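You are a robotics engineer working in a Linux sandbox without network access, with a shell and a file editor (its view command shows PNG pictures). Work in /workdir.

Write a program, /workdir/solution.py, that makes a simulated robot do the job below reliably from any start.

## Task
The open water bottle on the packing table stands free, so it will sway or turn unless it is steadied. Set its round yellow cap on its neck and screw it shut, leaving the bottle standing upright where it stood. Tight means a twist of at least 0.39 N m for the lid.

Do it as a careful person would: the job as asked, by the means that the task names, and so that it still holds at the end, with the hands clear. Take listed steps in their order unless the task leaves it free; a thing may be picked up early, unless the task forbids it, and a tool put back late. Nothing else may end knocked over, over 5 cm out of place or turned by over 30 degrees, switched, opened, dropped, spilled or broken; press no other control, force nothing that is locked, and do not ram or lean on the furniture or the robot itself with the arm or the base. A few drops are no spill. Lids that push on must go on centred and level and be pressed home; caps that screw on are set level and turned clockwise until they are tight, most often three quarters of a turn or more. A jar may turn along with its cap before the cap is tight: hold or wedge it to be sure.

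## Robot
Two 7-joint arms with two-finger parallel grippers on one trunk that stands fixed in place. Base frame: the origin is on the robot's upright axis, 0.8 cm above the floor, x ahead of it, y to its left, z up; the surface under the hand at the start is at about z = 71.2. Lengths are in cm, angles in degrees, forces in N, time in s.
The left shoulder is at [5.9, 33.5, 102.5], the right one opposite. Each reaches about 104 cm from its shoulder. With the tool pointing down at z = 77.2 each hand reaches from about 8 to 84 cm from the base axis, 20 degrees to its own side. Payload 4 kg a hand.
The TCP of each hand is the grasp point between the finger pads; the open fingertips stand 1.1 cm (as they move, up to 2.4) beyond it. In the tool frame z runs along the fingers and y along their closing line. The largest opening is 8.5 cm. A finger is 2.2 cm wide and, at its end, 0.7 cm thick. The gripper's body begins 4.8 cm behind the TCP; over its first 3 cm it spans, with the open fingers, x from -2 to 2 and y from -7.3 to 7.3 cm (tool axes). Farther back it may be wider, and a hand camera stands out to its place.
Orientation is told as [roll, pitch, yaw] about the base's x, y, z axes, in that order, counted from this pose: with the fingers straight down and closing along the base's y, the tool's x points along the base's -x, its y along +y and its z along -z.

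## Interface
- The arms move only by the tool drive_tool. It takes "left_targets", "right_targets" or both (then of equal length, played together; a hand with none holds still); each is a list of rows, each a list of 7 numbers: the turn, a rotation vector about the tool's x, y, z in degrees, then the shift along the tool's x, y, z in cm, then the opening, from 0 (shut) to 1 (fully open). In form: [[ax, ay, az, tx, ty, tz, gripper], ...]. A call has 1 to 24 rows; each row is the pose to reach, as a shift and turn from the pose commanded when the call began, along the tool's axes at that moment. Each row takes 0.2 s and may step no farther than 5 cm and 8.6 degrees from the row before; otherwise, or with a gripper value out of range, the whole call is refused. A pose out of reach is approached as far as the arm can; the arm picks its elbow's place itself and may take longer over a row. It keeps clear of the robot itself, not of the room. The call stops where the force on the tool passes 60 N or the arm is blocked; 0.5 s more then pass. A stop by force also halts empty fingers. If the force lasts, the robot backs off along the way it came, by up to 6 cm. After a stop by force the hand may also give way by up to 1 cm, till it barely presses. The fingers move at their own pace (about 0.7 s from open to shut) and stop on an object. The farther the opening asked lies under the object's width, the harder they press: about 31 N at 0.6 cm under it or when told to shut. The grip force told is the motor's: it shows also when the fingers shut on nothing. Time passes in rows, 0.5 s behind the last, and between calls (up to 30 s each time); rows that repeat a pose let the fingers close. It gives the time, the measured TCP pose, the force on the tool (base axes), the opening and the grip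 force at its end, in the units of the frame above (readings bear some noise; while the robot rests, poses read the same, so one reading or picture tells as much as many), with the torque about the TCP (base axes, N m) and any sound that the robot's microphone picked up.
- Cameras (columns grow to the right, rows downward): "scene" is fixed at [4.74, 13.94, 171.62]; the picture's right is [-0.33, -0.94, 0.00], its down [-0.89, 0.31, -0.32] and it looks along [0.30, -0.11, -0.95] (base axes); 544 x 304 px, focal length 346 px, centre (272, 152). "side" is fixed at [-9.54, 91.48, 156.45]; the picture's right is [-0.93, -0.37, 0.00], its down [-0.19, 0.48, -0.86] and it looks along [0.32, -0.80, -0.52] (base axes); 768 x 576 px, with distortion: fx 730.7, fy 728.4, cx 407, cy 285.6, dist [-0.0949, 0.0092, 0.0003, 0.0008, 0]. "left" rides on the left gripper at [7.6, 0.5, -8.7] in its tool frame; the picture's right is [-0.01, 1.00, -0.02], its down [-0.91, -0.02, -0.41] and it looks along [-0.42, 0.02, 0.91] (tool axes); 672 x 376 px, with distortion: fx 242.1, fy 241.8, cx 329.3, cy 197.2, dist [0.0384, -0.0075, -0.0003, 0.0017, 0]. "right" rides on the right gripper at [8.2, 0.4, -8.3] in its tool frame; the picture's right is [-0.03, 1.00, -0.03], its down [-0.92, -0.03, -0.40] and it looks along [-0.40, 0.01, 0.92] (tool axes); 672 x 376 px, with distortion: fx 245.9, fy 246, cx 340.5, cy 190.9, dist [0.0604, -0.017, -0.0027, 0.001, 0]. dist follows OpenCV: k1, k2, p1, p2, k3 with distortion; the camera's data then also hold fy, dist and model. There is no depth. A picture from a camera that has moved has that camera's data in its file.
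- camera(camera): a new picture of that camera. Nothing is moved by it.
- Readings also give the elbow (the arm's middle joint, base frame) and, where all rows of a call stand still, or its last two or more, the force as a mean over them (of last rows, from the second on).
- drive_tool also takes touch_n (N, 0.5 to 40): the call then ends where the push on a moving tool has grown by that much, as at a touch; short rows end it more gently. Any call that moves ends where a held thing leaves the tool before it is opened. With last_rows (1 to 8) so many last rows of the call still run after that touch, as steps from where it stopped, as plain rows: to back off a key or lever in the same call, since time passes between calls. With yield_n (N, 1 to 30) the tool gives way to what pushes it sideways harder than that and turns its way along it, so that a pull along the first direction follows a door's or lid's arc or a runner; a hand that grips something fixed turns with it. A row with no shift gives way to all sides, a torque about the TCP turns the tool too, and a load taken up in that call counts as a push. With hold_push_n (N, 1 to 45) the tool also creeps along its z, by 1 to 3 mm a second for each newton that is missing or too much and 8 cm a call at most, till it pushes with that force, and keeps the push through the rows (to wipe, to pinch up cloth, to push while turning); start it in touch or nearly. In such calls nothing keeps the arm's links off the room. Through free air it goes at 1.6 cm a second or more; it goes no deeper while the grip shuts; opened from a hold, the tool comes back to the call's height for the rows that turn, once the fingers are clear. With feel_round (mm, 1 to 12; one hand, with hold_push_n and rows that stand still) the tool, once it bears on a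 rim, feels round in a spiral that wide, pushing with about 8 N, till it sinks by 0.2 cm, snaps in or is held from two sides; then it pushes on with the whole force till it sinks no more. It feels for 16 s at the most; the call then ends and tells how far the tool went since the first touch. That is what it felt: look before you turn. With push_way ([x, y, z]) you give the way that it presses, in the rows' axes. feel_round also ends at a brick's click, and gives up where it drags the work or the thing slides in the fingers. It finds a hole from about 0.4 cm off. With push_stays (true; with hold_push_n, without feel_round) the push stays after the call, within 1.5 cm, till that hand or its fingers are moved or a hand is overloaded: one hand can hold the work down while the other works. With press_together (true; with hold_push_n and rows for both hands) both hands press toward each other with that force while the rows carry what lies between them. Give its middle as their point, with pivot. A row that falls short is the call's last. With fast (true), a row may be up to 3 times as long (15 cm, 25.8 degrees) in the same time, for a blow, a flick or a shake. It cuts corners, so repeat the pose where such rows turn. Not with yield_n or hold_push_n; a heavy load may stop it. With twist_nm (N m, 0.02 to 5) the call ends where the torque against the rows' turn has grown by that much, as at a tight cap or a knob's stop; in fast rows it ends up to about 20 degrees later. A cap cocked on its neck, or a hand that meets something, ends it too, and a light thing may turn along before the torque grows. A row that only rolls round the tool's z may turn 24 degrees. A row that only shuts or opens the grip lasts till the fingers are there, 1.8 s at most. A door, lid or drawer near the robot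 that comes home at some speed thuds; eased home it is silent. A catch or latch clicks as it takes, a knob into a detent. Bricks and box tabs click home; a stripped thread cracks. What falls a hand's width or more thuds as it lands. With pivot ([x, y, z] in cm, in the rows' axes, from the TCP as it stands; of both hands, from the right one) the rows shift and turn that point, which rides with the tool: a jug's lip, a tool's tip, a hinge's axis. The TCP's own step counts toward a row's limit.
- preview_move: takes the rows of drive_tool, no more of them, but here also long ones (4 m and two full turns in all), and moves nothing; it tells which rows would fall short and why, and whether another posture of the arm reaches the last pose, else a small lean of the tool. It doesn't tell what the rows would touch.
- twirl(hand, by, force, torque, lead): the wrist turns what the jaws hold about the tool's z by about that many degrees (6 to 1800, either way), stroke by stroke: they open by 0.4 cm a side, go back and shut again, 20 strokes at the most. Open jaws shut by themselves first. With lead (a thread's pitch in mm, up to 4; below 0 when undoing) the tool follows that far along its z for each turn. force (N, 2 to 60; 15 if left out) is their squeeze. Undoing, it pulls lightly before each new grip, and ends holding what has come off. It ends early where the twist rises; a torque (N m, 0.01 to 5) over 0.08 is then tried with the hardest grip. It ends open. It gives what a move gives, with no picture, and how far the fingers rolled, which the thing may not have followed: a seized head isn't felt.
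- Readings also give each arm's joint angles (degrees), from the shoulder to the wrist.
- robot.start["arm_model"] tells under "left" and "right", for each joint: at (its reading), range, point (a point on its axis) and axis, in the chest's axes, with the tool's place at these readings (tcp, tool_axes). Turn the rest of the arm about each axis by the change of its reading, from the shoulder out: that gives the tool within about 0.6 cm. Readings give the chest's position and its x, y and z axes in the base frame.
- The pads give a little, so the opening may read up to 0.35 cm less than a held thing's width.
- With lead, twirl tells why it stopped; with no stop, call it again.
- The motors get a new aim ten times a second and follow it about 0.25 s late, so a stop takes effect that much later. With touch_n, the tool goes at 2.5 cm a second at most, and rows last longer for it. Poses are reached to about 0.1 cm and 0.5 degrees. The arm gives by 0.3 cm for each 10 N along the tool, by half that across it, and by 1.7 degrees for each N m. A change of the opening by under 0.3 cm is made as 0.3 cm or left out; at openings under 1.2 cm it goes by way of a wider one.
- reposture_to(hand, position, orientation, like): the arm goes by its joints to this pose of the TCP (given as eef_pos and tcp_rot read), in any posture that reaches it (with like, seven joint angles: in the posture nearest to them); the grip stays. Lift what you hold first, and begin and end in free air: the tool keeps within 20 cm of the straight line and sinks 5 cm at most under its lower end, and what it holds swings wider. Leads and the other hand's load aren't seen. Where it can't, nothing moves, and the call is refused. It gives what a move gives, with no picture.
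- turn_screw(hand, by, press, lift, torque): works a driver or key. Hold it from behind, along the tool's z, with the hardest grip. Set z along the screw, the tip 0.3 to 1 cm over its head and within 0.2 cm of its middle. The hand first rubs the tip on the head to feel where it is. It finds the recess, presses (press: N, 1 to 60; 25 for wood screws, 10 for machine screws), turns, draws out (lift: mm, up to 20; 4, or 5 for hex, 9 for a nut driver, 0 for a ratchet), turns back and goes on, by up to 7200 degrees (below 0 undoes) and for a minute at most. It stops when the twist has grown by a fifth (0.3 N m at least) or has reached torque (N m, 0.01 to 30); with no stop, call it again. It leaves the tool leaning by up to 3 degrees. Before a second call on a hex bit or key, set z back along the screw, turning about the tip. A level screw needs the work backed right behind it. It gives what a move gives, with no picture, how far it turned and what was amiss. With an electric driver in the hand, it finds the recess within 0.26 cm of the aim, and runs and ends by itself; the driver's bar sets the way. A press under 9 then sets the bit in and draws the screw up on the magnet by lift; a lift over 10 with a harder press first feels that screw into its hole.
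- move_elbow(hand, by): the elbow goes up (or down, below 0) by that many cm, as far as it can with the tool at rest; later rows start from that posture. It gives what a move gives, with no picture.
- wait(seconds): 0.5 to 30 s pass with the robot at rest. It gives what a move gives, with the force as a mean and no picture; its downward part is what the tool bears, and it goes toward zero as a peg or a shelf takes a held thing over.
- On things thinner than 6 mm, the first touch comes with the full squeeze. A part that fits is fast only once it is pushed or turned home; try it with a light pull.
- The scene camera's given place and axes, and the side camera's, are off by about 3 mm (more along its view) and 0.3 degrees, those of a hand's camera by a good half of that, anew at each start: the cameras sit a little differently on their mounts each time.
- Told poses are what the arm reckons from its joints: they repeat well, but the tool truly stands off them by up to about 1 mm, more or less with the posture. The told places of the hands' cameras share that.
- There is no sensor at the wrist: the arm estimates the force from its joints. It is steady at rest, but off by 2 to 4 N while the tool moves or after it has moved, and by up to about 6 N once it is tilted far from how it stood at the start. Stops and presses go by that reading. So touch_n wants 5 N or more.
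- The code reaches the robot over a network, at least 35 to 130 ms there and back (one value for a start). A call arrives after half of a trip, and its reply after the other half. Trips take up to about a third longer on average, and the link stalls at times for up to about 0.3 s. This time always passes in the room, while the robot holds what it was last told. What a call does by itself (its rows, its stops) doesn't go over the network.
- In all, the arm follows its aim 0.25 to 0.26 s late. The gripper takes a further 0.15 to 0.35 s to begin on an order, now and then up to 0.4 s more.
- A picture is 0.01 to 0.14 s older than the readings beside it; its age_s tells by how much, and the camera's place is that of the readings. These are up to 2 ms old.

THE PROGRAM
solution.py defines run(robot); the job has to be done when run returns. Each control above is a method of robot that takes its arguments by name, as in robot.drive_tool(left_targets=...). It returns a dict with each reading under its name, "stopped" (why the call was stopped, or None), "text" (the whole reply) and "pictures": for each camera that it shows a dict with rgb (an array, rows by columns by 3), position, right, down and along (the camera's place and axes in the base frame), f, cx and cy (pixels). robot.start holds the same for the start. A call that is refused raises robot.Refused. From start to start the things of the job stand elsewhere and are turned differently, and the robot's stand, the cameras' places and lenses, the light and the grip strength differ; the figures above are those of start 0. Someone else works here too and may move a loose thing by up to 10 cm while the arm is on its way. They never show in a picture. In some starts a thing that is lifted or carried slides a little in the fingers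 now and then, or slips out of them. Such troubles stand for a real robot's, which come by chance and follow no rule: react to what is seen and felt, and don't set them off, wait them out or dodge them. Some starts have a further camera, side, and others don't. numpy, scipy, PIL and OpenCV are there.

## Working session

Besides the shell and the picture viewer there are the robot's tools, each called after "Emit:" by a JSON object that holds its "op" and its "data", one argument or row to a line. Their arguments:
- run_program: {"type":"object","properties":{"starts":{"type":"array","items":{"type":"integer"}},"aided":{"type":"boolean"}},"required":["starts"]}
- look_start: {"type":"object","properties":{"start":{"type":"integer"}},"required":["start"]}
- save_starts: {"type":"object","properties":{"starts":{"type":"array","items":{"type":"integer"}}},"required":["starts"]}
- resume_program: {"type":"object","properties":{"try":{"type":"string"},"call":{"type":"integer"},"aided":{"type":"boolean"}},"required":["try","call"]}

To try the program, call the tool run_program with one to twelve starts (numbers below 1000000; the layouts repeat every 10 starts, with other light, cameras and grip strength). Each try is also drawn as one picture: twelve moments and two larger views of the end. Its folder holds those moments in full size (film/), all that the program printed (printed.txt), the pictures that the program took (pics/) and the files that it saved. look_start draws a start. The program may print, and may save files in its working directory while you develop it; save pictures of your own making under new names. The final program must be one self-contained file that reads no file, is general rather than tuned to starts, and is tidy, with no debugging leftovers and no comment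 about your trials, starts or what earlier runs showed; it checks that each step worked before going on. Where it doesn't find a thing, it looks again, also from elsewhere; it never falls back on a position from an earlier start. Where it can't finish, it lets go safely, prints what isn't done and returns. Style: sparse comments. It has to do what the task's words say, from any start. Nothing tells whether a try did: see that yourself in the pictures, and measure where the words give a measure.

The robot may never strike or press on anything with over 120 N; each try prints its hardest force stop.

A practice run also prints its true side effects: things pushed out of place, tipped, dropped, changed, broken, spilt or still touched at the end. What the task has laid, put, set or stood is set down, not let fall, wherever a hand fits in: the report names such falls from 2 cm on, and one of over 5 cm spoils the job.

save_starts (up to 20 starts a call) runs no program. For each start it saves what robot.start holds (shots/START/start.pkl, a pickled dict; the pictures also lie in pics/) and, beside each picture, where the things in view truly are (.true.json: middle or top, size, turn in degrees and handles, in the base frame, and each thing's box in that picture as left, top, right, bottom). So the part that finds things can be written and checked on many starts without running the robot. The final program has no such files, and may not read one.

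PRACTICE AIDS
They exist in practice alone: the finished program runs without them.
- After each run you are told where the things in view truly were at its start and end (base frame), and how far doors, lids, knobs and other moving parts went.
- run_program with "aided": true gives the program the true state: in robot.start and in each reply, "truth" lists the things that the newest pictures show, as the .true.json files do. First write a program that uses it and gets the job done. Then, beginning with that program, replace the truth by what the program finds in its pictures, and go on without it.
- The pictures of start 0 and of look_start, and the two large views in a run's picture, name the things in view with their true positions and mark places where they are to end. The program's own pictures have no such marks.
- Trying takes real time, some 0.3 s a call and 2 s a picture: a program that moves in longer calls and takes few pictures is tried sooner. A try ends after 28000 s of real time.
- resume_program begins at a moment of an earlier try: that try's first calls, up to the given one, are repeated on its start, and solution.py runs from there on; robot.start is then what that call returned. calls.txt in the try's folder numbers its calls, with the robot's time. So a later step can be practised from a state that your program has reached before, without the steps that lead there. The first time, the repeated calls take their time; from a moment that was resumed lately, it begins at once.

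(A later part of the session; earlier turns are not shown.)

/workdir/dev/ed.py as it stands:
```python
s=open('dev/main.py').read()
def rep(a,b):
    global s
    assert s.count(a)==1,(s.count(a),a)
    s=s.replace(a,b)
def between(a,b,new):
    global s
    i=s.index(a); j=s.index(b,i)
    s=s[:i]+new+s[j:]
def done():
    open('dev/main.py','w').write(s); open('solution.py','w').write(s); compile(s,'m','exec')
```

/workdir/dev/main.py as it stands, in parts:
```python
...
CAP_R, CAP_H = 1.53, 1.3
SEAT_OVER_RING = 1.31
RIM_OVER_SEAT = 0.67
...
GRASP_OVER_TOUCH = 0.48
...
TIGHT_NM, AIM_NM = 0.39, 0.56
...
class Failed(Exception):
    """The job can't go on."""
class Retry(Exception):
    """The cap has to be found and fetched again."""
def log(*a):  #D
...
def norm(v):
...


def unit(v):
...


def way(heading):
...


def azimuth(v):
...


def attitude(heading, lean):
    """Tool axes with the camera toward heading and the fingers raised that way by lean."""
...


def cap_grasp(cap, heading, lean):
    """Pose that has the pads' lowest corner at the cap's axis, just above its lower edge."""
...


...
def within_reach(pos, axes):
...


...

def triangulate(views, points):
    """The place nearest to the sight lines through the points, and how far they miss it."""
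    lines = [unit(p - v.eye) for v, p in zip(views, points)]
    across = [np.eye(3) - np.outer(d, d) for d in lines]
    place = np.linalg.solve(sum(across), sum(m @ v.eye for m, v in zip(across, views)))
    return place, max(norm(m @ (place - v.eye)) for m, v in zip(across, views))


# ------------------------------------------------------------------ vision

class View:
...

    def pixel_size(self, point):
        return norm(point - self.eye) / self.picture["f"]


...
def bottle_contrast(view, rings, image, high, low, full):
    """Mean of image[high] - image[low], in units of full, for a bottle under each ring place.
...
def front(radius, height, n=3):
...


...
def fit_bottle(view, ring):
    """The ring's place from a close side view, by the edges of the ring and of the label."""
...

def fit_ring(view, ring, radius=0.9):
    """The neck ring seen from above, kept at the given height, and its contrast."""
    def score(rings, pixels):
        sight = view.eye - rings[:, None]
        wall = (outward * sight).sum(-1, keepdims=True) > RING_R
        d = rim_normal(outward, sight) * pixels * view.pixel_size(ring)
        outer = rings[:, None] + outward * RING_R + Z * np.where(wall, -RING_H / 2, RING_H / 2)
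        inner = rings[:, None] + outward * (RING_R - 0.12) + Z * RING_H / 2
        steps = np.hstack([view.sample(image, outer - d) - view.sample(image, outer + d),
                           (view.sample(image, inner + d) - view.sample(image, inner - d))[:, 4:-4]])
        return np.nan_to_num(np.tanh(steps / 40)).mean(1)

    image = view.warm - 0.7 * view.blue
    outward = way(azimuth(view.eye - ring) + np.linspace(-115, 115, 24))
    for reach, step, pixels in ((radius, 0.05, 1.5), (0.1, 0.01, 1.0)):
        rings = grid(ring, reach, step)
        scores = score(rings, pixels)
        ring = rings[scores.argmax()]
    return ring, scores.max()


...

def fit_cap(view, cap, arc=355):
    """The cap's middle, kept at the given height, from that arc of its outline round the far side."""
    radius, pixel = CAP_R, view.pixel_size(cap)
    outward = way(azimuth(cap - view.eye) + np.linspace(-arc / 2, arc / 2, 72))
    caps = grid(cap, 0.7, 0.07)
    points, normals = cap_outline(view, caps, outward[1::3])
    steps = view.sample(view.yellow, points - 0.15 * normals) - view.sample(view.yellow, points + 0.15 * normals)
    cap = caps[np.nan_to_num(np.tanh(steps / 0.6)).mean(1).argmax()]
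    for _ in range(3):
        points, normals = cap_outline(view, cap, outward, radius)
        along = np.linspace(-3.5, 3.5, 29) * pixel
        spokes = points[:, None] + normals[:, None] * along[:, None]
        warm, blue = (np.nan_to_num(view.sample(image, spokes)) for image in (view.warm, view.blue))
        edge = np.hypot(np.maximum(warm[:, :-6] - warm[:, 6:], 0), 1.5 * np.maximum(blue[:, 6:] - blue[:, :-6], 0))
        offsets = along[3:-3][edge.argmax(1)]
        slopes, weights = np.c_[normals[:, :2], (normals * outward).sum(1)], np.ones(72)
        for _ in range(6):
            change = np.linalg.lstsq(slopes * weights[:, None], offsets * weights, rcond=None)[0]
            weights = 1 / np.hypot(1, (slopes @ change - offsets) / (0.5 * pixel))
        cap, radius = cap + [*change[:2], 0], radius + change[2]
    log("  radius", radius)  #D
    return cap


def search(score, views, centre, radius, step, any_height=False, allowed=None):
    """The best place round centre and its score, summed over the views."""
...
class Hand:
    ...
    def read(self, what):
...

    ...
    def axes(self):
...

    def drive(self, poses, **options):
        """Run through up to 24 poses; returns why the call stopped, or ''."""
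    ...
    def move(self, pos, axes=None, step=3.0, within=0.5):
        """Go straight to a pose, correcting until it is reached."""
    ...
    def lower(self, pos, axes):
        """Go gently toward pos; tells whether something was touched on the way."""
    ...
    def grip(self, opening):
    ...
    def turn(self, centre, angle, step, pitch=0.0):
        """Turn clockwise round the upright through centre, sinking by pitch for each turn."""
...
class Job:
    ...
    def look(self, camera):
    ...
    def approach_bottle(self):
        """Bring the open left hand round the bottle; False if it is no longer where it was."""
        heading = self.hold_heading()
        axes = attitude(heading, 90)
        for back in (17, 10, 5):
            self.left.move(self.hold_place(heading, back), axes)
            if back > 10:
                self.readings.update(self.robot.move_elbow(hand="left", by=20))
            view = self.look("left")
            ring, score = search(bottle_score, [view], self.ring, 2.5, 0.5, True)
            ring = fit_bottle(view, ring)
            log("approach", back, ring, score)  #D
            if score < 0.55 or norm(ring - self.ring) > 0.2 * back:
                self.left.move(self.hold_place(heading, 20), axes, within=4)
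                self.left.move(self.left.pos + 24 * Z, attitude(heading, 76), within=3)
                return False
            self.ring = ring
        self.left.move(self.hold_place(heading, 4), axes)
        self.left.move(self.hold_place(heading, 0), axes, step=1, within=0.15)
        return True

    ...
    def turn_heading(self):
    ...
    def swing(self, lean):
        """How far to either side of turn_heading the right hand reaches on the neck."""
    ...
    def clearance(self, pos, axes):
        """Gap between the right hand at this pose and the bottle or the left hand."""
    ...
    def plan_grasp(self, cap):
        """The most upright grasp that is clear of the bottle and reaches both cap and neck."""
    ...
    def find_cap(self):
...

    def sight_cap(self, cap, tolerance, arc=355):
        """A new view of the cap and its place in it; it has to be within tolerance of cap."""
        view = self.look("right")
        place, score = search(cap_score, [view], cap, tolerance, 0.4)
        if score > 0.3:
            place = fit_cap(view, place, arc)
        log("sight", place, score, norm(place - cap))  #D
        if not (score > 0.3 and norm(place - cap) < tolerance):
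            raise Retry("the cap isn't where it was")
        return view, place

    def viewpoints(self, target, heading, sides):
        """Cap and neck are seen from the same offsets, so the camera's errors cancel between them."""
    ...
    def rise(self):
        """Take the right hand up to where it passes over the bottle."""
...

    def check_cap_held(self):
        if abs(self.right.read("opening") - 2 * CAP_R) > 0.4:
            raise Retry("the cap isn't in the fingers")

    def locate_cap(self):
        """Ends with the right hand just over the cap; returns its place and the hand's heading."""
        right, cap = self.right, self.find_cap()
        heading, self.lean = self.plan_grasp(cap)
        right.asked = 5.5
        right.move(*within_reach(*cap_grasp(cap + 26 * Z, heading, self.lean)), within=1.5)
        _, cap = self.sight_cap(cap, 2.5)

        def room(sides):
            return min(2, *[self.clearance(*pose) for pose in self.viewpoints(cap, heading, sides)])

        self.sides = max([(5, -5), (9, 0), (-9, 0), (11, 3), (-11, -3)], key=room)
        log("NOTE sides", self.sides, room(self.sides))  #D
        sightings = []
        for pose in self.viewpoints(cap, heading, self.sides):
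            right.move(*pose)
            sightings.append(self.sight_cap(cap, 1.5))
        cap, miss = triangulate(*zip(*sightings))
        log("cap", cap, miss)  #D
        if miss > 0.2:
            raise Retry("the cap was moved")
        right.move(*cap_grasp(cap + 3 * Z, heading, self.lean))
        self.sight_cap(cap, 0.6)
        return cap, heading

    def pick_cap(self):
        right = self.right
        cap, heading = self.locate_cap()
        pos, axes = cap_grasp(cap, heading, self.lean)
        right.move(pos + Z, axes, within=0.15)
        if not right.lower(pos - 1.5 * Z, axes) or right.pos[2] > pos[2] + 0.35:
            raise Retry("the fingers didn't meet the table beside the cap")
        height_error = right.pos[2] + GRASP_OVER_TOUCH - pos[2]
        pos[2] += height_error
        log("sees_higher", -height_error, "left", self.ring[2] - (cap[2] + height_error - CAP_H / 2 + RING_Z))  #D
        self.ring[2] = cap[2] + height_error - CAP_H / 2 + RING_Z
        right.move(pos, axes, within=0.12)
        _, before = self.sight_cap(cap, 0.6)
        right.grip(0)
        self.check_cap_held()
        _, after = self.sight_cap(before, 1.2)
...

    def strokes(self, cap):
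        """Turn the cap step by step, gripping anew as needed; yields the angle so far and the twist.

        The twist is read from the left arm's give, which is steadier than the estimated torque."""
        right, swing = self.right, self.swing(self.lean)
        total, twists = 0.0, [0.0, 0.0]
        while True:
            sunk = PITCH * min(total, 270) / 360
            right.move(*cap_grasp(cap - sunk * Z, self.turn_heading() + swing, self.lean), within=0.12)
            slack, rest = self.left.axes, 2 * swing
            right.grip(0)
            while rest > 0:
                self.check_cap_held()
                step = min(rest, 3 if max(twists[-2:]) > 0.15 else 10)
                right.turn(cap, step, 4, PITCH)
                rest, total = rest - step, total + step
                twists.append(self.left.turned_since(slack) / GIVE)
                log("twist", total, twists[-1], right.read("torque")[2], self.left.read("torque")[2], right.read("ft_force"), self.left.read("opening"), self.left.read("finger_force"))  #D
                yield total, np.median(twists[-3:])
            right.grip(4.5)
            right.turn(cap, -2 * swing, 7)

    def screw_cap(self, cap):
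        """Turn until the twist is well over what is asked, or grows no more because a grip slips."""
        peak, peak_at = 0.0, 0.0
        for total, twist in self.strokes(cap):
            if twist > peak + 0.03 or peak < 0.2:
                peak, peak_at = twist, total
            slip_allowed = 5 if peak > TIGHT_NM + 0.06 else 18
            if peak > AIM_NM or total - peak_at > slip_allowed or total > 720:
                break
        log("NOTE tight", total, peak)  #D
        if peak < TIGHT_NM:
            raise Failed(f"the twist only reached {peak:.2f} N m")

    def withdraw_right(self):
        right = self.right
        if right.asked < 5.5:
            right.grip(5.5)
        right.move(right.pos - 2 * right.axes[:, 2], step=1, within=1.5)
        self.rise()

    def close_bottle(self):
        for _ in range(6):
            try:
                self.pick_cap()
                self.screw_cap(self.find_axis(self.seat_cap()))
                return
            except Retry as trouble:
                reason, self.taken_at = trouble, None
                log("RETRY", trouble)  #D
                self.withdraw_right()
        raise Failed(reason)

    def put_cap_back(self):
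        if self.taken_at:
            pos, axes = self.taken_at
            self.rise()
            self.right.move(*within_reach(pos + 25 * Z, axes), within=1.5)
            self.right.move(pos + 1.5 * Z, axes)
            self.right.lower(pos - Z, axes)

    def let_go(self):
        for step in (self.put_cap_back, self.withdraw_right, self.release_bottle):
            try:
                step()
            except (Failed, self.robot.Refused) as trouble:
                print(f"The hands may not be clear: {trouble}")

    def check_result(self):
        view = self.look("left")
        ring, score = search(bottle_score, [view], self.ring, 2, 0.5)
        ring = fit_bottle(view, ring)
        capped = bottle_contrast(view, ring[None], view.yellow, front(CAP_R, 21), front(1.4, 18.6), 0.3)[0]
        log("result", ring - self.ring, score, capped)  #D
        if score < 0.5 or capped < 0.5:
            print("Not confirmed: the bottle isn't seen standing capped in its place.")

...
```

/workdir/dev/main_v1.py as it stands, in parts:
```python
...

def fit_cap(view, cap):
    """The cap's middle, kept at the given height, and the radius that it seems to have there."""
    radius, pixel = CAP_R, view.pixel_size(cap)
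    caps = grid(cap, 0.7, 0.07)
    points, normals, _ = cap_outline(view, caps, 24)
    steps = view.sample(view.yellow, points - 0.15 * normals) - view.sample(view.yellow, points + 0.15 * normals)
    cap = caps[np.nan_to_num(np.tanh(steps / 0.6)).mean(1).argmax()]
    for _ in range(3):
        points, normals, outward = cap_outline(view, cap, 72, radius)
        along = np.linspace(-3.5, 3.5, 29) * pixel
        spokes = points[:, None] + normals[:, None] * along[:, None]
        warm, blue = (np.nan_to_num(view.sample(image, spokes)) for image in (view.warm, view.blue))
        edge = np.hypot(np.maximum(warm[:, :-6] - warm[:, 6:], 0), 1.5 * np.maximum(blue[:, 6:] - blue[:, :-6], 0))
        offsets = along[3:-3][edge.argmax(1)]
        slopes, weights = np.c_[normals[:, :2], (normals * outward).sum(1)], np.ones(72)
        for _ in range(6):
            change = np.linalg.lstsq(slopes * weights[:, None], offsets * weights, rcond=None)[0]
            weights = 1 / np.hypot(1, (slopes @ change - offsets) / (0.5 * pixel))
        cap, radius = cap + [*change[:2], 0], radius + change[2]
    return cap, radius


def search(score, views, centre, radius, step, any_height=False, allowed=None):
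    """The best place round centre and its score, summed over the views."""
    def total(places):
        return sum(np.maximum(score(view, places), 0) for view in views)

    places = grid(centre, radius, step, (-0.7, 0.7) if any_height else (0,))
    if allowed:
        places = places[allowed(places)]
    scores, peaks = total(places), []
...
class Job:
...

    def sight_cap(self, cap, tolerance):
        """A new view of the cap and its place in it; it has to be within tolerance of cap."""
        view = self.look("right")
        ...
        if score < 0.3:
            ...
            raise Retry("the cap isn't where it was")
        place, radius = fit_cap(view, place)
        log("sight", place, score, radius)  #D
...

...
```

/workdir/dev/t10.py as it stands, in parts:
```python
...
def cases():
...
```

View /workdir/dev/s.png

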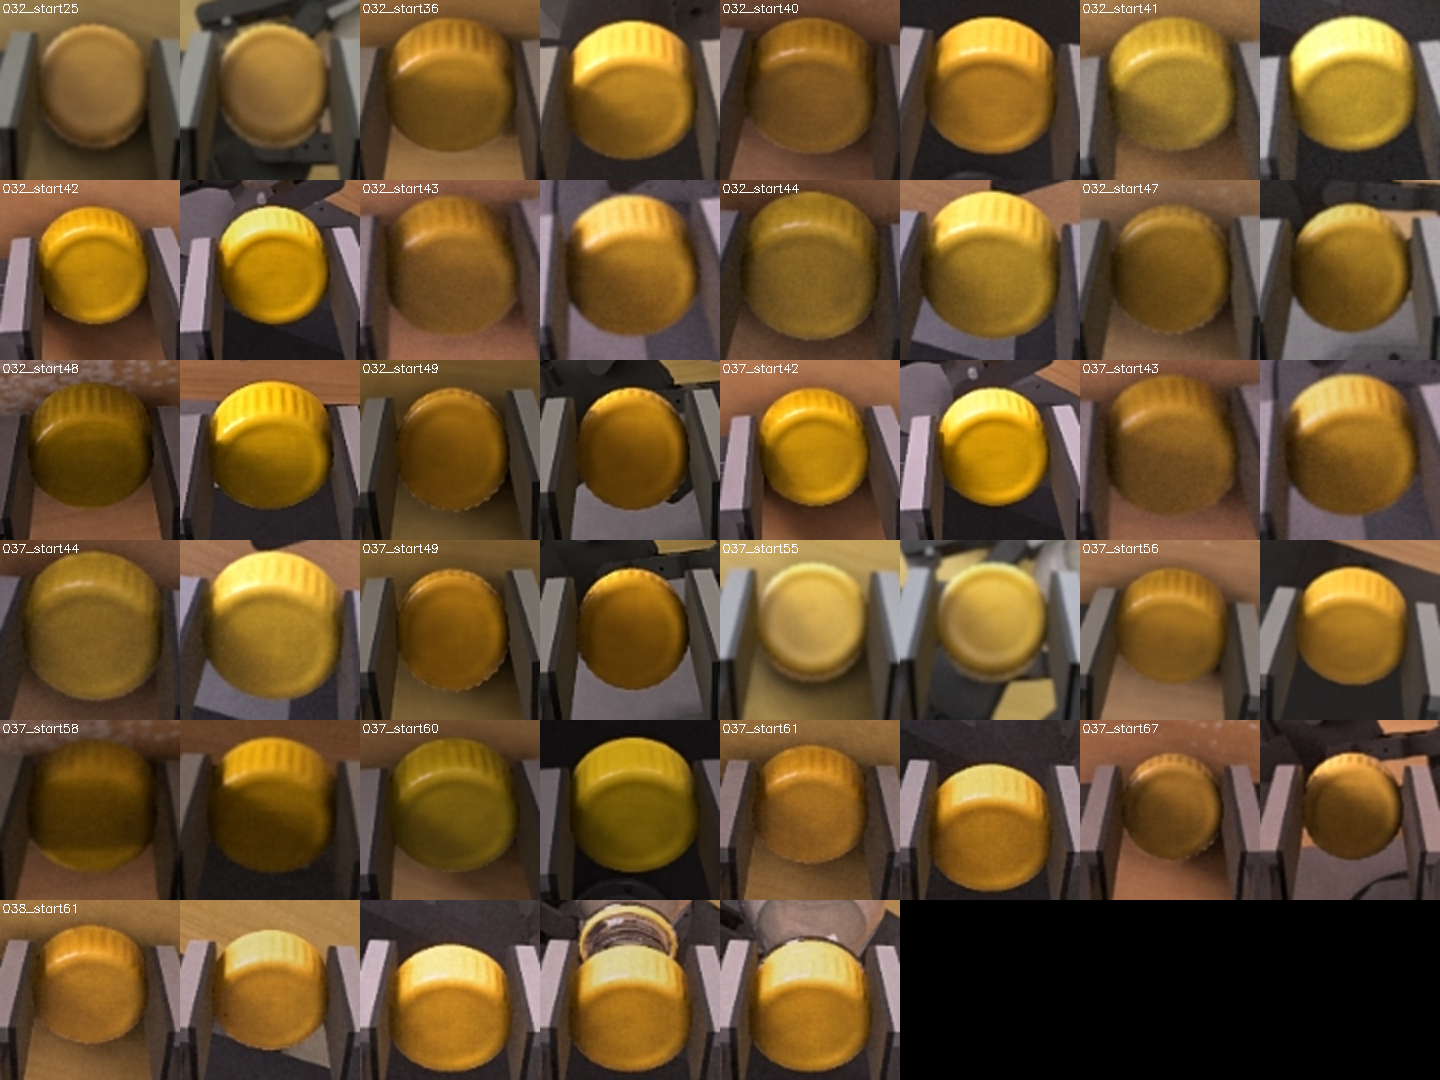

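```bash
cd /workdir; python - <<'E'
import sys; sys.path.insert(0,'dev')
from ed import *
rep('''def fit_cap(view, cap, arc=355):
    """The cap's middle, kept at the given height, from that arc of its outline round the far side."""''',
'''def fit_cap(view, cap, arc=355):
    """The cap's middle at the given height, and its seeming radius, from that arc of its far side."""''')
rep('''    log("  radius", radius)  #D
    return cap

''','''    return cap, radius


def range_cap(view, cap):
    """The cap's middle, with its distance taken from its size."""
    for _ in range(3):
        cap, radius = fit_cap(view, cap)
        cap = view.eye + (cap - view.eye) * CAP_R / radius
    return cap

''')
rep("place = fit_cap(view, place, arc)","place, _ = fit_cap(view, place, arc)")
done()
E
cat > dev/t11.py <<'E'
from t10 import *
for d,v0,c0,vs in cases():
    r0=range_cap(v0,c0); k=v0.axes@(r0-v0.eye); out=[]
    for v in vs:
        was=v.eye+k@v.axes
        p,s=search(cap_score,[v],was,1.5,.4)
        c=range_cap(v,p); h=azimuth(np.cross(v.axes[0],Z))
        out.append(np.round([(c-was)@way(h),(c-was)@way(h+90),(c-was)[2]],2).tolist())
    print(d[5:],round((r0-c0)[2],2),*out)
E
python dev/t11.py
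```

```text
032_start25 0.47 [-0.02, -0.01, -0.04] [0.03, -0.03, 0.19]
032_start36 -0.01 [-0.1, 0.0, 0.16] [-0.1, 0.01, 0.33]
032_start40 -0.15 [-0.09, -0.01, 0.15] [-0.1, -0.01, 0.15]
032_start41 -0.09 [-0.12, 0.01, 0.17] [-0.13, 0.01, 0.18]
032_start42 0.4 [0.02, 0.01, -0.09] [-0.02, 0.02, 0.0]
032_start43 -0.36 [-0.03, -0.0, 0.02] [-0.02, -0.0, 0.01]
032_start44 -0.31 [0.01, 0.0, -0.02] [0.04, 0.0, -0.08]
032_start47 -0.11 [-0.02, -0.01, 0.08] [-0.06, -0.01, 0.15]
032_start48 0.14 [-0.03, -0.01, 0.04] [-0.03, -0.0, 0.02]
032_start49 -0.38 [0.0, -0.02, 0.0] [-0.02, -0.01, 0.06]
037_start42 0.15 [0.03, -0.01, -0.1] [-0.02, 0.01, 0.01]
037_start43 0.05 [-0.03, 0.0, 0.01] [-0.01, -0.01, -0.02]
037_start44 0.08 [-0.0, -0.0, 0.0] [0.02, -0.0, -0.05]
037_start49 0.12 [-0.0, -0.02, 0.01] [-0.02, -0.02, 0.05]
037_start55 -0.41 [-0.01, -0.02, -0.03] [-0.13, -0.01, 0.34]
037_start56 0.38 [-0.08, 0.0, 0.12] [-0.1, 0.01, 0.14]
037_start58 0.08 [-0.03, -0.01, 0.03] [-0.06, -0.01, 0.09]
037_start60 -0.02 [-0.08, -0.0, 0.1] [-0.08, -0.0, 0.11]
037_start61 0.01 [-0.05, -0.0, 0.69] [-0.06, -0.0, 1.12]
037_start67 0.2 [0.01, -0.01, -0.04] [-0.02, -0.01, 0.05]
038_start61 0.03 [0.03, -0.0, -0.08] [-0.01, -0.01, 0.26] [-0.04, 0.0, 0.69] [-0.04, -0.0, 1.1] [-0.03, -0.0, 1.09] [-0.23, -0.01, 1.27] [-0.02, -0.01, 1.09] [0.02, 0.01, 1.01]
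```

```bash
cd /workdir; cat > dev/t11.py <<'E'
from t10 import *
C=list(cases())
def rc(view,cap,arc):
    for _ in range(3):
        cap, radius = fit_cap(view, cap,arc)
        cap = view.eye + (cap - view.eye) * CAP_R / radius
    return cap
for g in (1,2.2):
  if g!=1:
    for d,v0,c0,vs in C:
        for v in [v0]+vs: v.warm=255*(v.warm/255)**g; v.blue=255*(v.blue/255)**g
  for arc in (355,270,240,220):
    E=[]
    for d,v0,c0,vs in C:
        r0=rc(v0,c0,arc); k=v0.axes@(r0-v0.eye); out=[]
        for v in vs:
            was=v.eye+k@v.axes
            p,s=search(cap_score,[v],was,1.5,.4)
            c=rc(v,p,arc); h=azimuth(np.cross(v.axes[0],Z))
            out.append(np.round([(c-was)@way(h),(c-was)[2]],2).tolist())
        if 'start61' not in d and 'start36' not in d: E+=out
    E=np.array(E); print(g,arc,'mean',E.mean(0).round(2),'sd',E.std(0).round(2),'max',abs(E).max(0),out)
E
python dev/t11.py
```

```text
1 355 mean [-0.03  0.05] sd [0.05 0.09] max [0.13 0.34] [[0.03, -0.08], [-0.01, 0.26], [-0.04, 0.69], [-0.04, 1.1], [-0.03, 1.09], [-0.23, 1.27], [-0.02, 1.09], [0.02, 1.01]]
1 270 mean [0.01 0.05] sd [0.09 0.21] max [0.4  1.02] [[0.01, -0.06], [-0.01, 0.26], [0.08, 0.57], [0.13, 0.95], [0.16, 0.92], [0.2, 0.89], [0.22, 0.87], [0.07, 0.96]]
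1 240 mean [0.01 0.03] sd [0.24 0.28] max [0.81 0.89] [[-0.09, 0.03], [-0.05, 0.3], [0.2, 0.46], [0.17, 0.92], [0.18, 0.91], [0.31, 0.78], [0.41, 0.7], [0.92, 0.12]]
1 220 mean [ 0.03 -0.  ] sd [0.33 0.42] max [1.08 1.22] [[-0.09, 0.04], [0.05, 0.21], [0.23, 0.43], [0.12, 0.96], [0.09, 0.99], [0.13, 0.95], [0.16, 0.93], [0.09, 0.95]]
2.2 355 mean [-0.05  0.16] sd [0.24 0.27] max [0.79 0.89] [[0.3, -0.49], [0.18, -0.03], [0.01, 0.62], [0.03, 1.01], [0.02, 1.01], [-0.18, 1.19], [0.0, 1.05], [0.67, -0.09]]
2.2 270 mean [-0.03  0.05] sd [0.49 0.58] max [1.97 1.99] [[-0.08, -0.01], [-0.32, 0.6], [-0.65, 1.4], [-0.72, 1.91], [-0.73, 1.94], [-0.76, 1.96], [-0.73, 1.96], [0.04, 1.19]]
2.2 240 mean [-0.09  0.09] sd [0.27 0.53] max [0.94 2.29] [[-0.11, 0.02], [-0.09, 0.37], [-0.58, 1.33], [-0.48, 1.69], [-0.5, 1.7], [-0.47, 1.67], [-0.36, 1.6], [2.48, -1.41]]
2.2 220 mean [-0.07  0.02] sd [0.31 0.65] max [0.69 1.8 ] [[-0.27, 0.19], [-0.22, 0.51], [-0.55, 1.3], [-0.61, 1.84], [-0.7, 1.93], [-0.65, 1.87], [-0.67, 1.93], [2.97, -1.93]]
```

```bash
cd /workdir; python - <<'E'
import sys; sys.path.insert(0,'dev')
from ed import *
between('def triangulate','# ------------------------------------------------------------------ vision','')
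rep('''    def pixel_size(self, point):
''','''    def at_height(self, point, z):
        """The place at height z on the sight line through point."""
        return self.eye + (point - self.eye) * (z - self.eye[2]) / (point[2] - self.eye[2])

    def pixel_size(self, point):
''')
rep('''def fit_cap(view, cap, arc=355):
    """The cap's middle at the given height, and its seeming radius, from that arc of its far side."""''',
'''def fit_cap(view, cap):
    """The cap's middle, kept at the given height, and the radius that it seems to have there."""''')
rep('''    outward = way(azimuth(cap - view.eye) + np.linspace(-arc / 2, arc / 2, 72))
''','''    outward = way(np.arange(0.0, 360, 5))
''')
rep("outward[1::3]","outward[::3]")
rep("def sight_cap(self, cap, tolerance, arc=355):","def sight_cap(self, cap, tolerance):")
rep("fit_cap(view, place, arc)","fit_cap(view, place)")
between('    def locate_cap(self','    def strokes','''    def locate_cap(self):
        """Ends with the right hand just over the cap; returns the sightings and the hand's heading."""
        right, cap = self.right, self.find_cap()
        heading, self.lean = self.plan_grasp(cap)
        right.asked = 5.5
        right.move(*within_reach(*cap_grasp(cap + 26 * Z, heading, self.lean)), within=1.5)
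        _, cap = self.sight_cap(cap, 2.5)

        def room(sides):
            return min(1.5, *[self.clearance(*pose) for pose in self.viewpoints(cap, heading, sides)])

        self.sides = max([(4, -4), (0, 4), (0, -4), (3, 6), (-3, -6)], key=room)
        log("NOTE sides", self.sides, room(self.sides))  #D
        sightings = []
        for pose in self.viewpoints(cap, heading, self.sides):
            right.move(*pose)
            sightings.append(self.sight_cap(cap, 1.5))
        cap = (sightings[0][1] + sightings[1][1]) / 2
        right.move(*cap_grasp(cap + 3 * Z, heading, self.lean))
        self.sight_cap(cap, 0.6)
        return sightings, heading

    def pick_cap(self):
        right = self.right
        sightings, heading = self.locate_cap()
        cap = np.mean([place for _, place in sightings], 0)
        pos, axes = cap_grasp(cap, heading, self.lean)
        right.move(pos + Z, axes, within=0.15)
        if not right.lower(pos - 1.5 * Z, axes) or right.pos[2] > pos[2] + 0.5:
            raise Retry("the fingers didn't meet the table beside the cap")
        height = cap[2] + right.pos[2] + GRASP_OVER_TOUCH - pos[2]
        log("sees_higher", cap[2] - height, "spread", (sightings[0][0].at_height(sightings[0][1], height) - sightings[1][0].at_height(sightings[1][1], height)) @ axes)  #D
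        if abs(height - cap[2]) < 0.55:
            self.ring[2] += height - cap[2]
        cap = np.mean([view.at_height(place, height) for view, place in sightings], 0)
        pos, _ = cap_grasp(cap, heading, self.lean)
        right.move(pos, axes, within=0.12)
        _, before = self.sight_cap(cap, 0.6)
        right.grip(0)
        self.check_cap_held()
        view, after = self.sight_cap(before, 1.2)
        self.taken_at = pos, axes
        self.in_hand = (cap + after - before - right.pos) @ right.axes
        self.in_view = (range_cap(view, after) - right.pos) @ right.axes
        log("NOTE in_hand", self.in_hand, self.in_view)  #D
        right.move(pos + 2 * Z, axes, step=1)
        self.rise()
        self.check_cap_held()

    # Closing the bottle

    def locate_neck(self, heading):
        """The ring's place as the right camera sees it, or None."""
        fits = []
        for pose in self.viewpoints(self.ring, heading, self.sides):
            self.right.move(*pose)
            self.check_cap_held()
            fits.append(fit_ring(self.look("right"), self.ring))
        (first, second), contrasts = zip(*fits)
        log("ring", (first + second) / 2, (first - second) @ self.right.axes, np.array(contrasts))  #D
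        return (first + second) / 2 if norm(first - second) < 0.6 and min(contrasts) > 0.15 else None

    def slide(self):
        """How far the cap has moved in the fingers."""
        was = self.right.pos + self.right.axes @ self.in_view
        view, cap = self.sight_cap(was, 2)
        shift, sight = range_cap(view, cap) - was, unit(was - view.eye)
        log("held", shift)  #D
        # A small change of its seeming size comes from the light.
        return shift - sight * np.clip(shift @ sight, -0.2, 0.2)

    def seat_cap(self):
        """Set the cap on the neck; returns its place there."""
        right = self.right
        for share in (1, 0.7, 0.4, 1):
            heading = self.turn_heading() - share * self.swing(self.lean)
            axes, ring = attitude(heading, self.lean), self.locate_neck(heading)
            if ring is None:
                continue
            slide = self.slide()
            if norm(slide) > 0.75:
                raise Retry("the cap slides in the fingers")
            seat = ring + SEAT_OVER_RING * Z
            pos = seat - axes @ self.in_hand - slide
            right.move(pos + 2 * Z, axes)
            right.move(pos + (RIM_OVER_SEAT + 0.5) * Z, axes, within=0.08)
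            self.check_cap_held()
            touched = right.lower(pos - 0.9 * Z, axes)
            log("seat", (right.pos - pos) @ attitude(heading, 0) * [-1, 1, -1], touched)  #D
            if touched and right.pos[2] - pos[2] > RIM_OVER_SEAT / 2:
                right.drive([(right.pos, right.axes)] * 2, hold_push_n=8, feel_round=5)
                log("felt", (right.pos - pos) @ attitude(heading, 0) * [-1, 1, -1], self.readings["stopped"])  #D
            self.check_cap_held()
            if touched and abs(right.pos[2] - pos[2]) < RIM_OVER_SEAT / 2:
                self.look("right")  #D
                self.taken_at = None
                return seat
            right.move(pos + 3 * Z, axes, step=0.5)
        raise Failed("the cap doesn't go onto the neck")

    def find_axis(self, seat):
        """Let the cap settle; seen from two headings, its sideways offsets give the axis of the turn."""
        right, ways, offsets = self.right, [], []
        right.grip(4.8)
        for angle in (0, azimuth(right.axes[:, 0]) - self.turn_heading() - self.swing(self.lean)):
            if angle:
                right.turn(seat, angle, 7)
            _, cap = self.sight_cap(seat, 1.5)
            ways.append(right.axes[:2, 1])
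            offsets.append(cap[:2] @ ways[-1] - self.in_view[1])
        axis = np.append(np.linalg.solve(ways, offsets), seat[2])
        log("axis", axis, "seat-axis", (seat - axis) @ attitude(azimuth(right.axes[:, 0]) + angle, 0), "swing", self.swing(self.lean))  #D
        return axis if norm(axis - seat) < 0.9 else seat

''')
rep("def fit_ring(view, ring, radius=0.9):","def fit_ring(view, ring):")
rep("((radius, 0.05, 1.5), (0.1, 0.01, 1.0))","((1.5, 0.05, 1.5), (0.1, 0.01, 1.0))")
between('    def screw_cap','    def withdraw_right','''    def screw_cap(self, cap):
        """Turn until the twist is well over what is asked, or grows no more because a grip slips."""
        peak = peak_at = free_until = 0.0
        for total, twist in self.strokes(cap):
            if peak < 0.2 or (twist < 0.1 and peak < TIGHT_NM):
                peak, free_until = twist, total
            if twist > peak + 0.03:
                peak, peak_at = twist, total
            slips = peak > TIGHT_NM + 0.06 and total - peak_at > 5
            if peak > AIM_NM or slips or total - free_until >= 30 or total > 720:
                break
        log("NOTE tight", total, peak)  #D
        if peak < TIGHT_NM:
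            raise Failed(f"the twist only reached {peak:.2f} N m")

''')
between('    def close_bottle','    def let_go','''    def put_cap_back(self):
        if self.taken_at and self.holds_cap():
            pos, axes = self.taken_at
            self.rise()
            self.right.move(*within_reach(pos + 25 * Z, axes), within=1.5)
            self.right.move(pos + 2 * Z, axes)
            self.right.lower(pos - Z, axes)
        self.taken_at = None

    def close_bottle(self):
        for _ in range(6):
            try:
                self.pick_cap()
                self.screw_cap(self.find_axis(self.seat_cap()))
                return
            except Retry as trouble:
                reason = trouble
                log("RETRY", trouble)  #D
                self.put_cap_back()
                self.withdraw_right()
        raise Failed(reason)

''')
rep('''    def check_cap_held(self):
        if abs(self.right.read("opening") - 2 * CAP_R) > 0.4:
''','''    def holds_cap(self):
        return abs(self.right.read("opening") - 2 * CAP_R) < 0.4

    def check_cap_held(self):
        if not self.holds_cap():
''')
rep('''        ring = fit_bottle(view, ring)
        capped = bottle_contrast(view, ring[None], view.yellow, front(CAP_R, 21), front(1.4, 18.6), 0.3)[0]''',
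'''        capped = bottle_contrast(view, ring[None], view.yellow, front(CAP_R, 21), front(1.4, 18.2), 0.3)[0]''')
done()
E
cat > dev/summ.py <<'E'
import sys,glob,re
for d in sorted(glob.glob(f'runs/{sys.argv[1]}_start*')):
    L=open(d+'/log.txt').read().splitlines()
    print('==',d[5:], open(d+'/printed.txt').read().strip(),end=' ')
    tw=[l.split() for l in L if l.startswith('twist')]
    for l in L:
        if re.match(sys.argv[2] if len(sys.argv)>2 else r'(refused|RETRY|seat|felt|held|axis|result|ring|sees|NOTE)',l): print('|',re.sub(r'\s+',' ',l.replace('NOTE ',''))[:70],end=' ')
    if tw: print('| tw',' '.join(f'{float(t[1]):.0f}:{t[2][1:]}' for t in tw if abs(float(t[2]))>0.13),'F',tw[-1][-1],end='')
    print()
E
```

```text
(no output)
```

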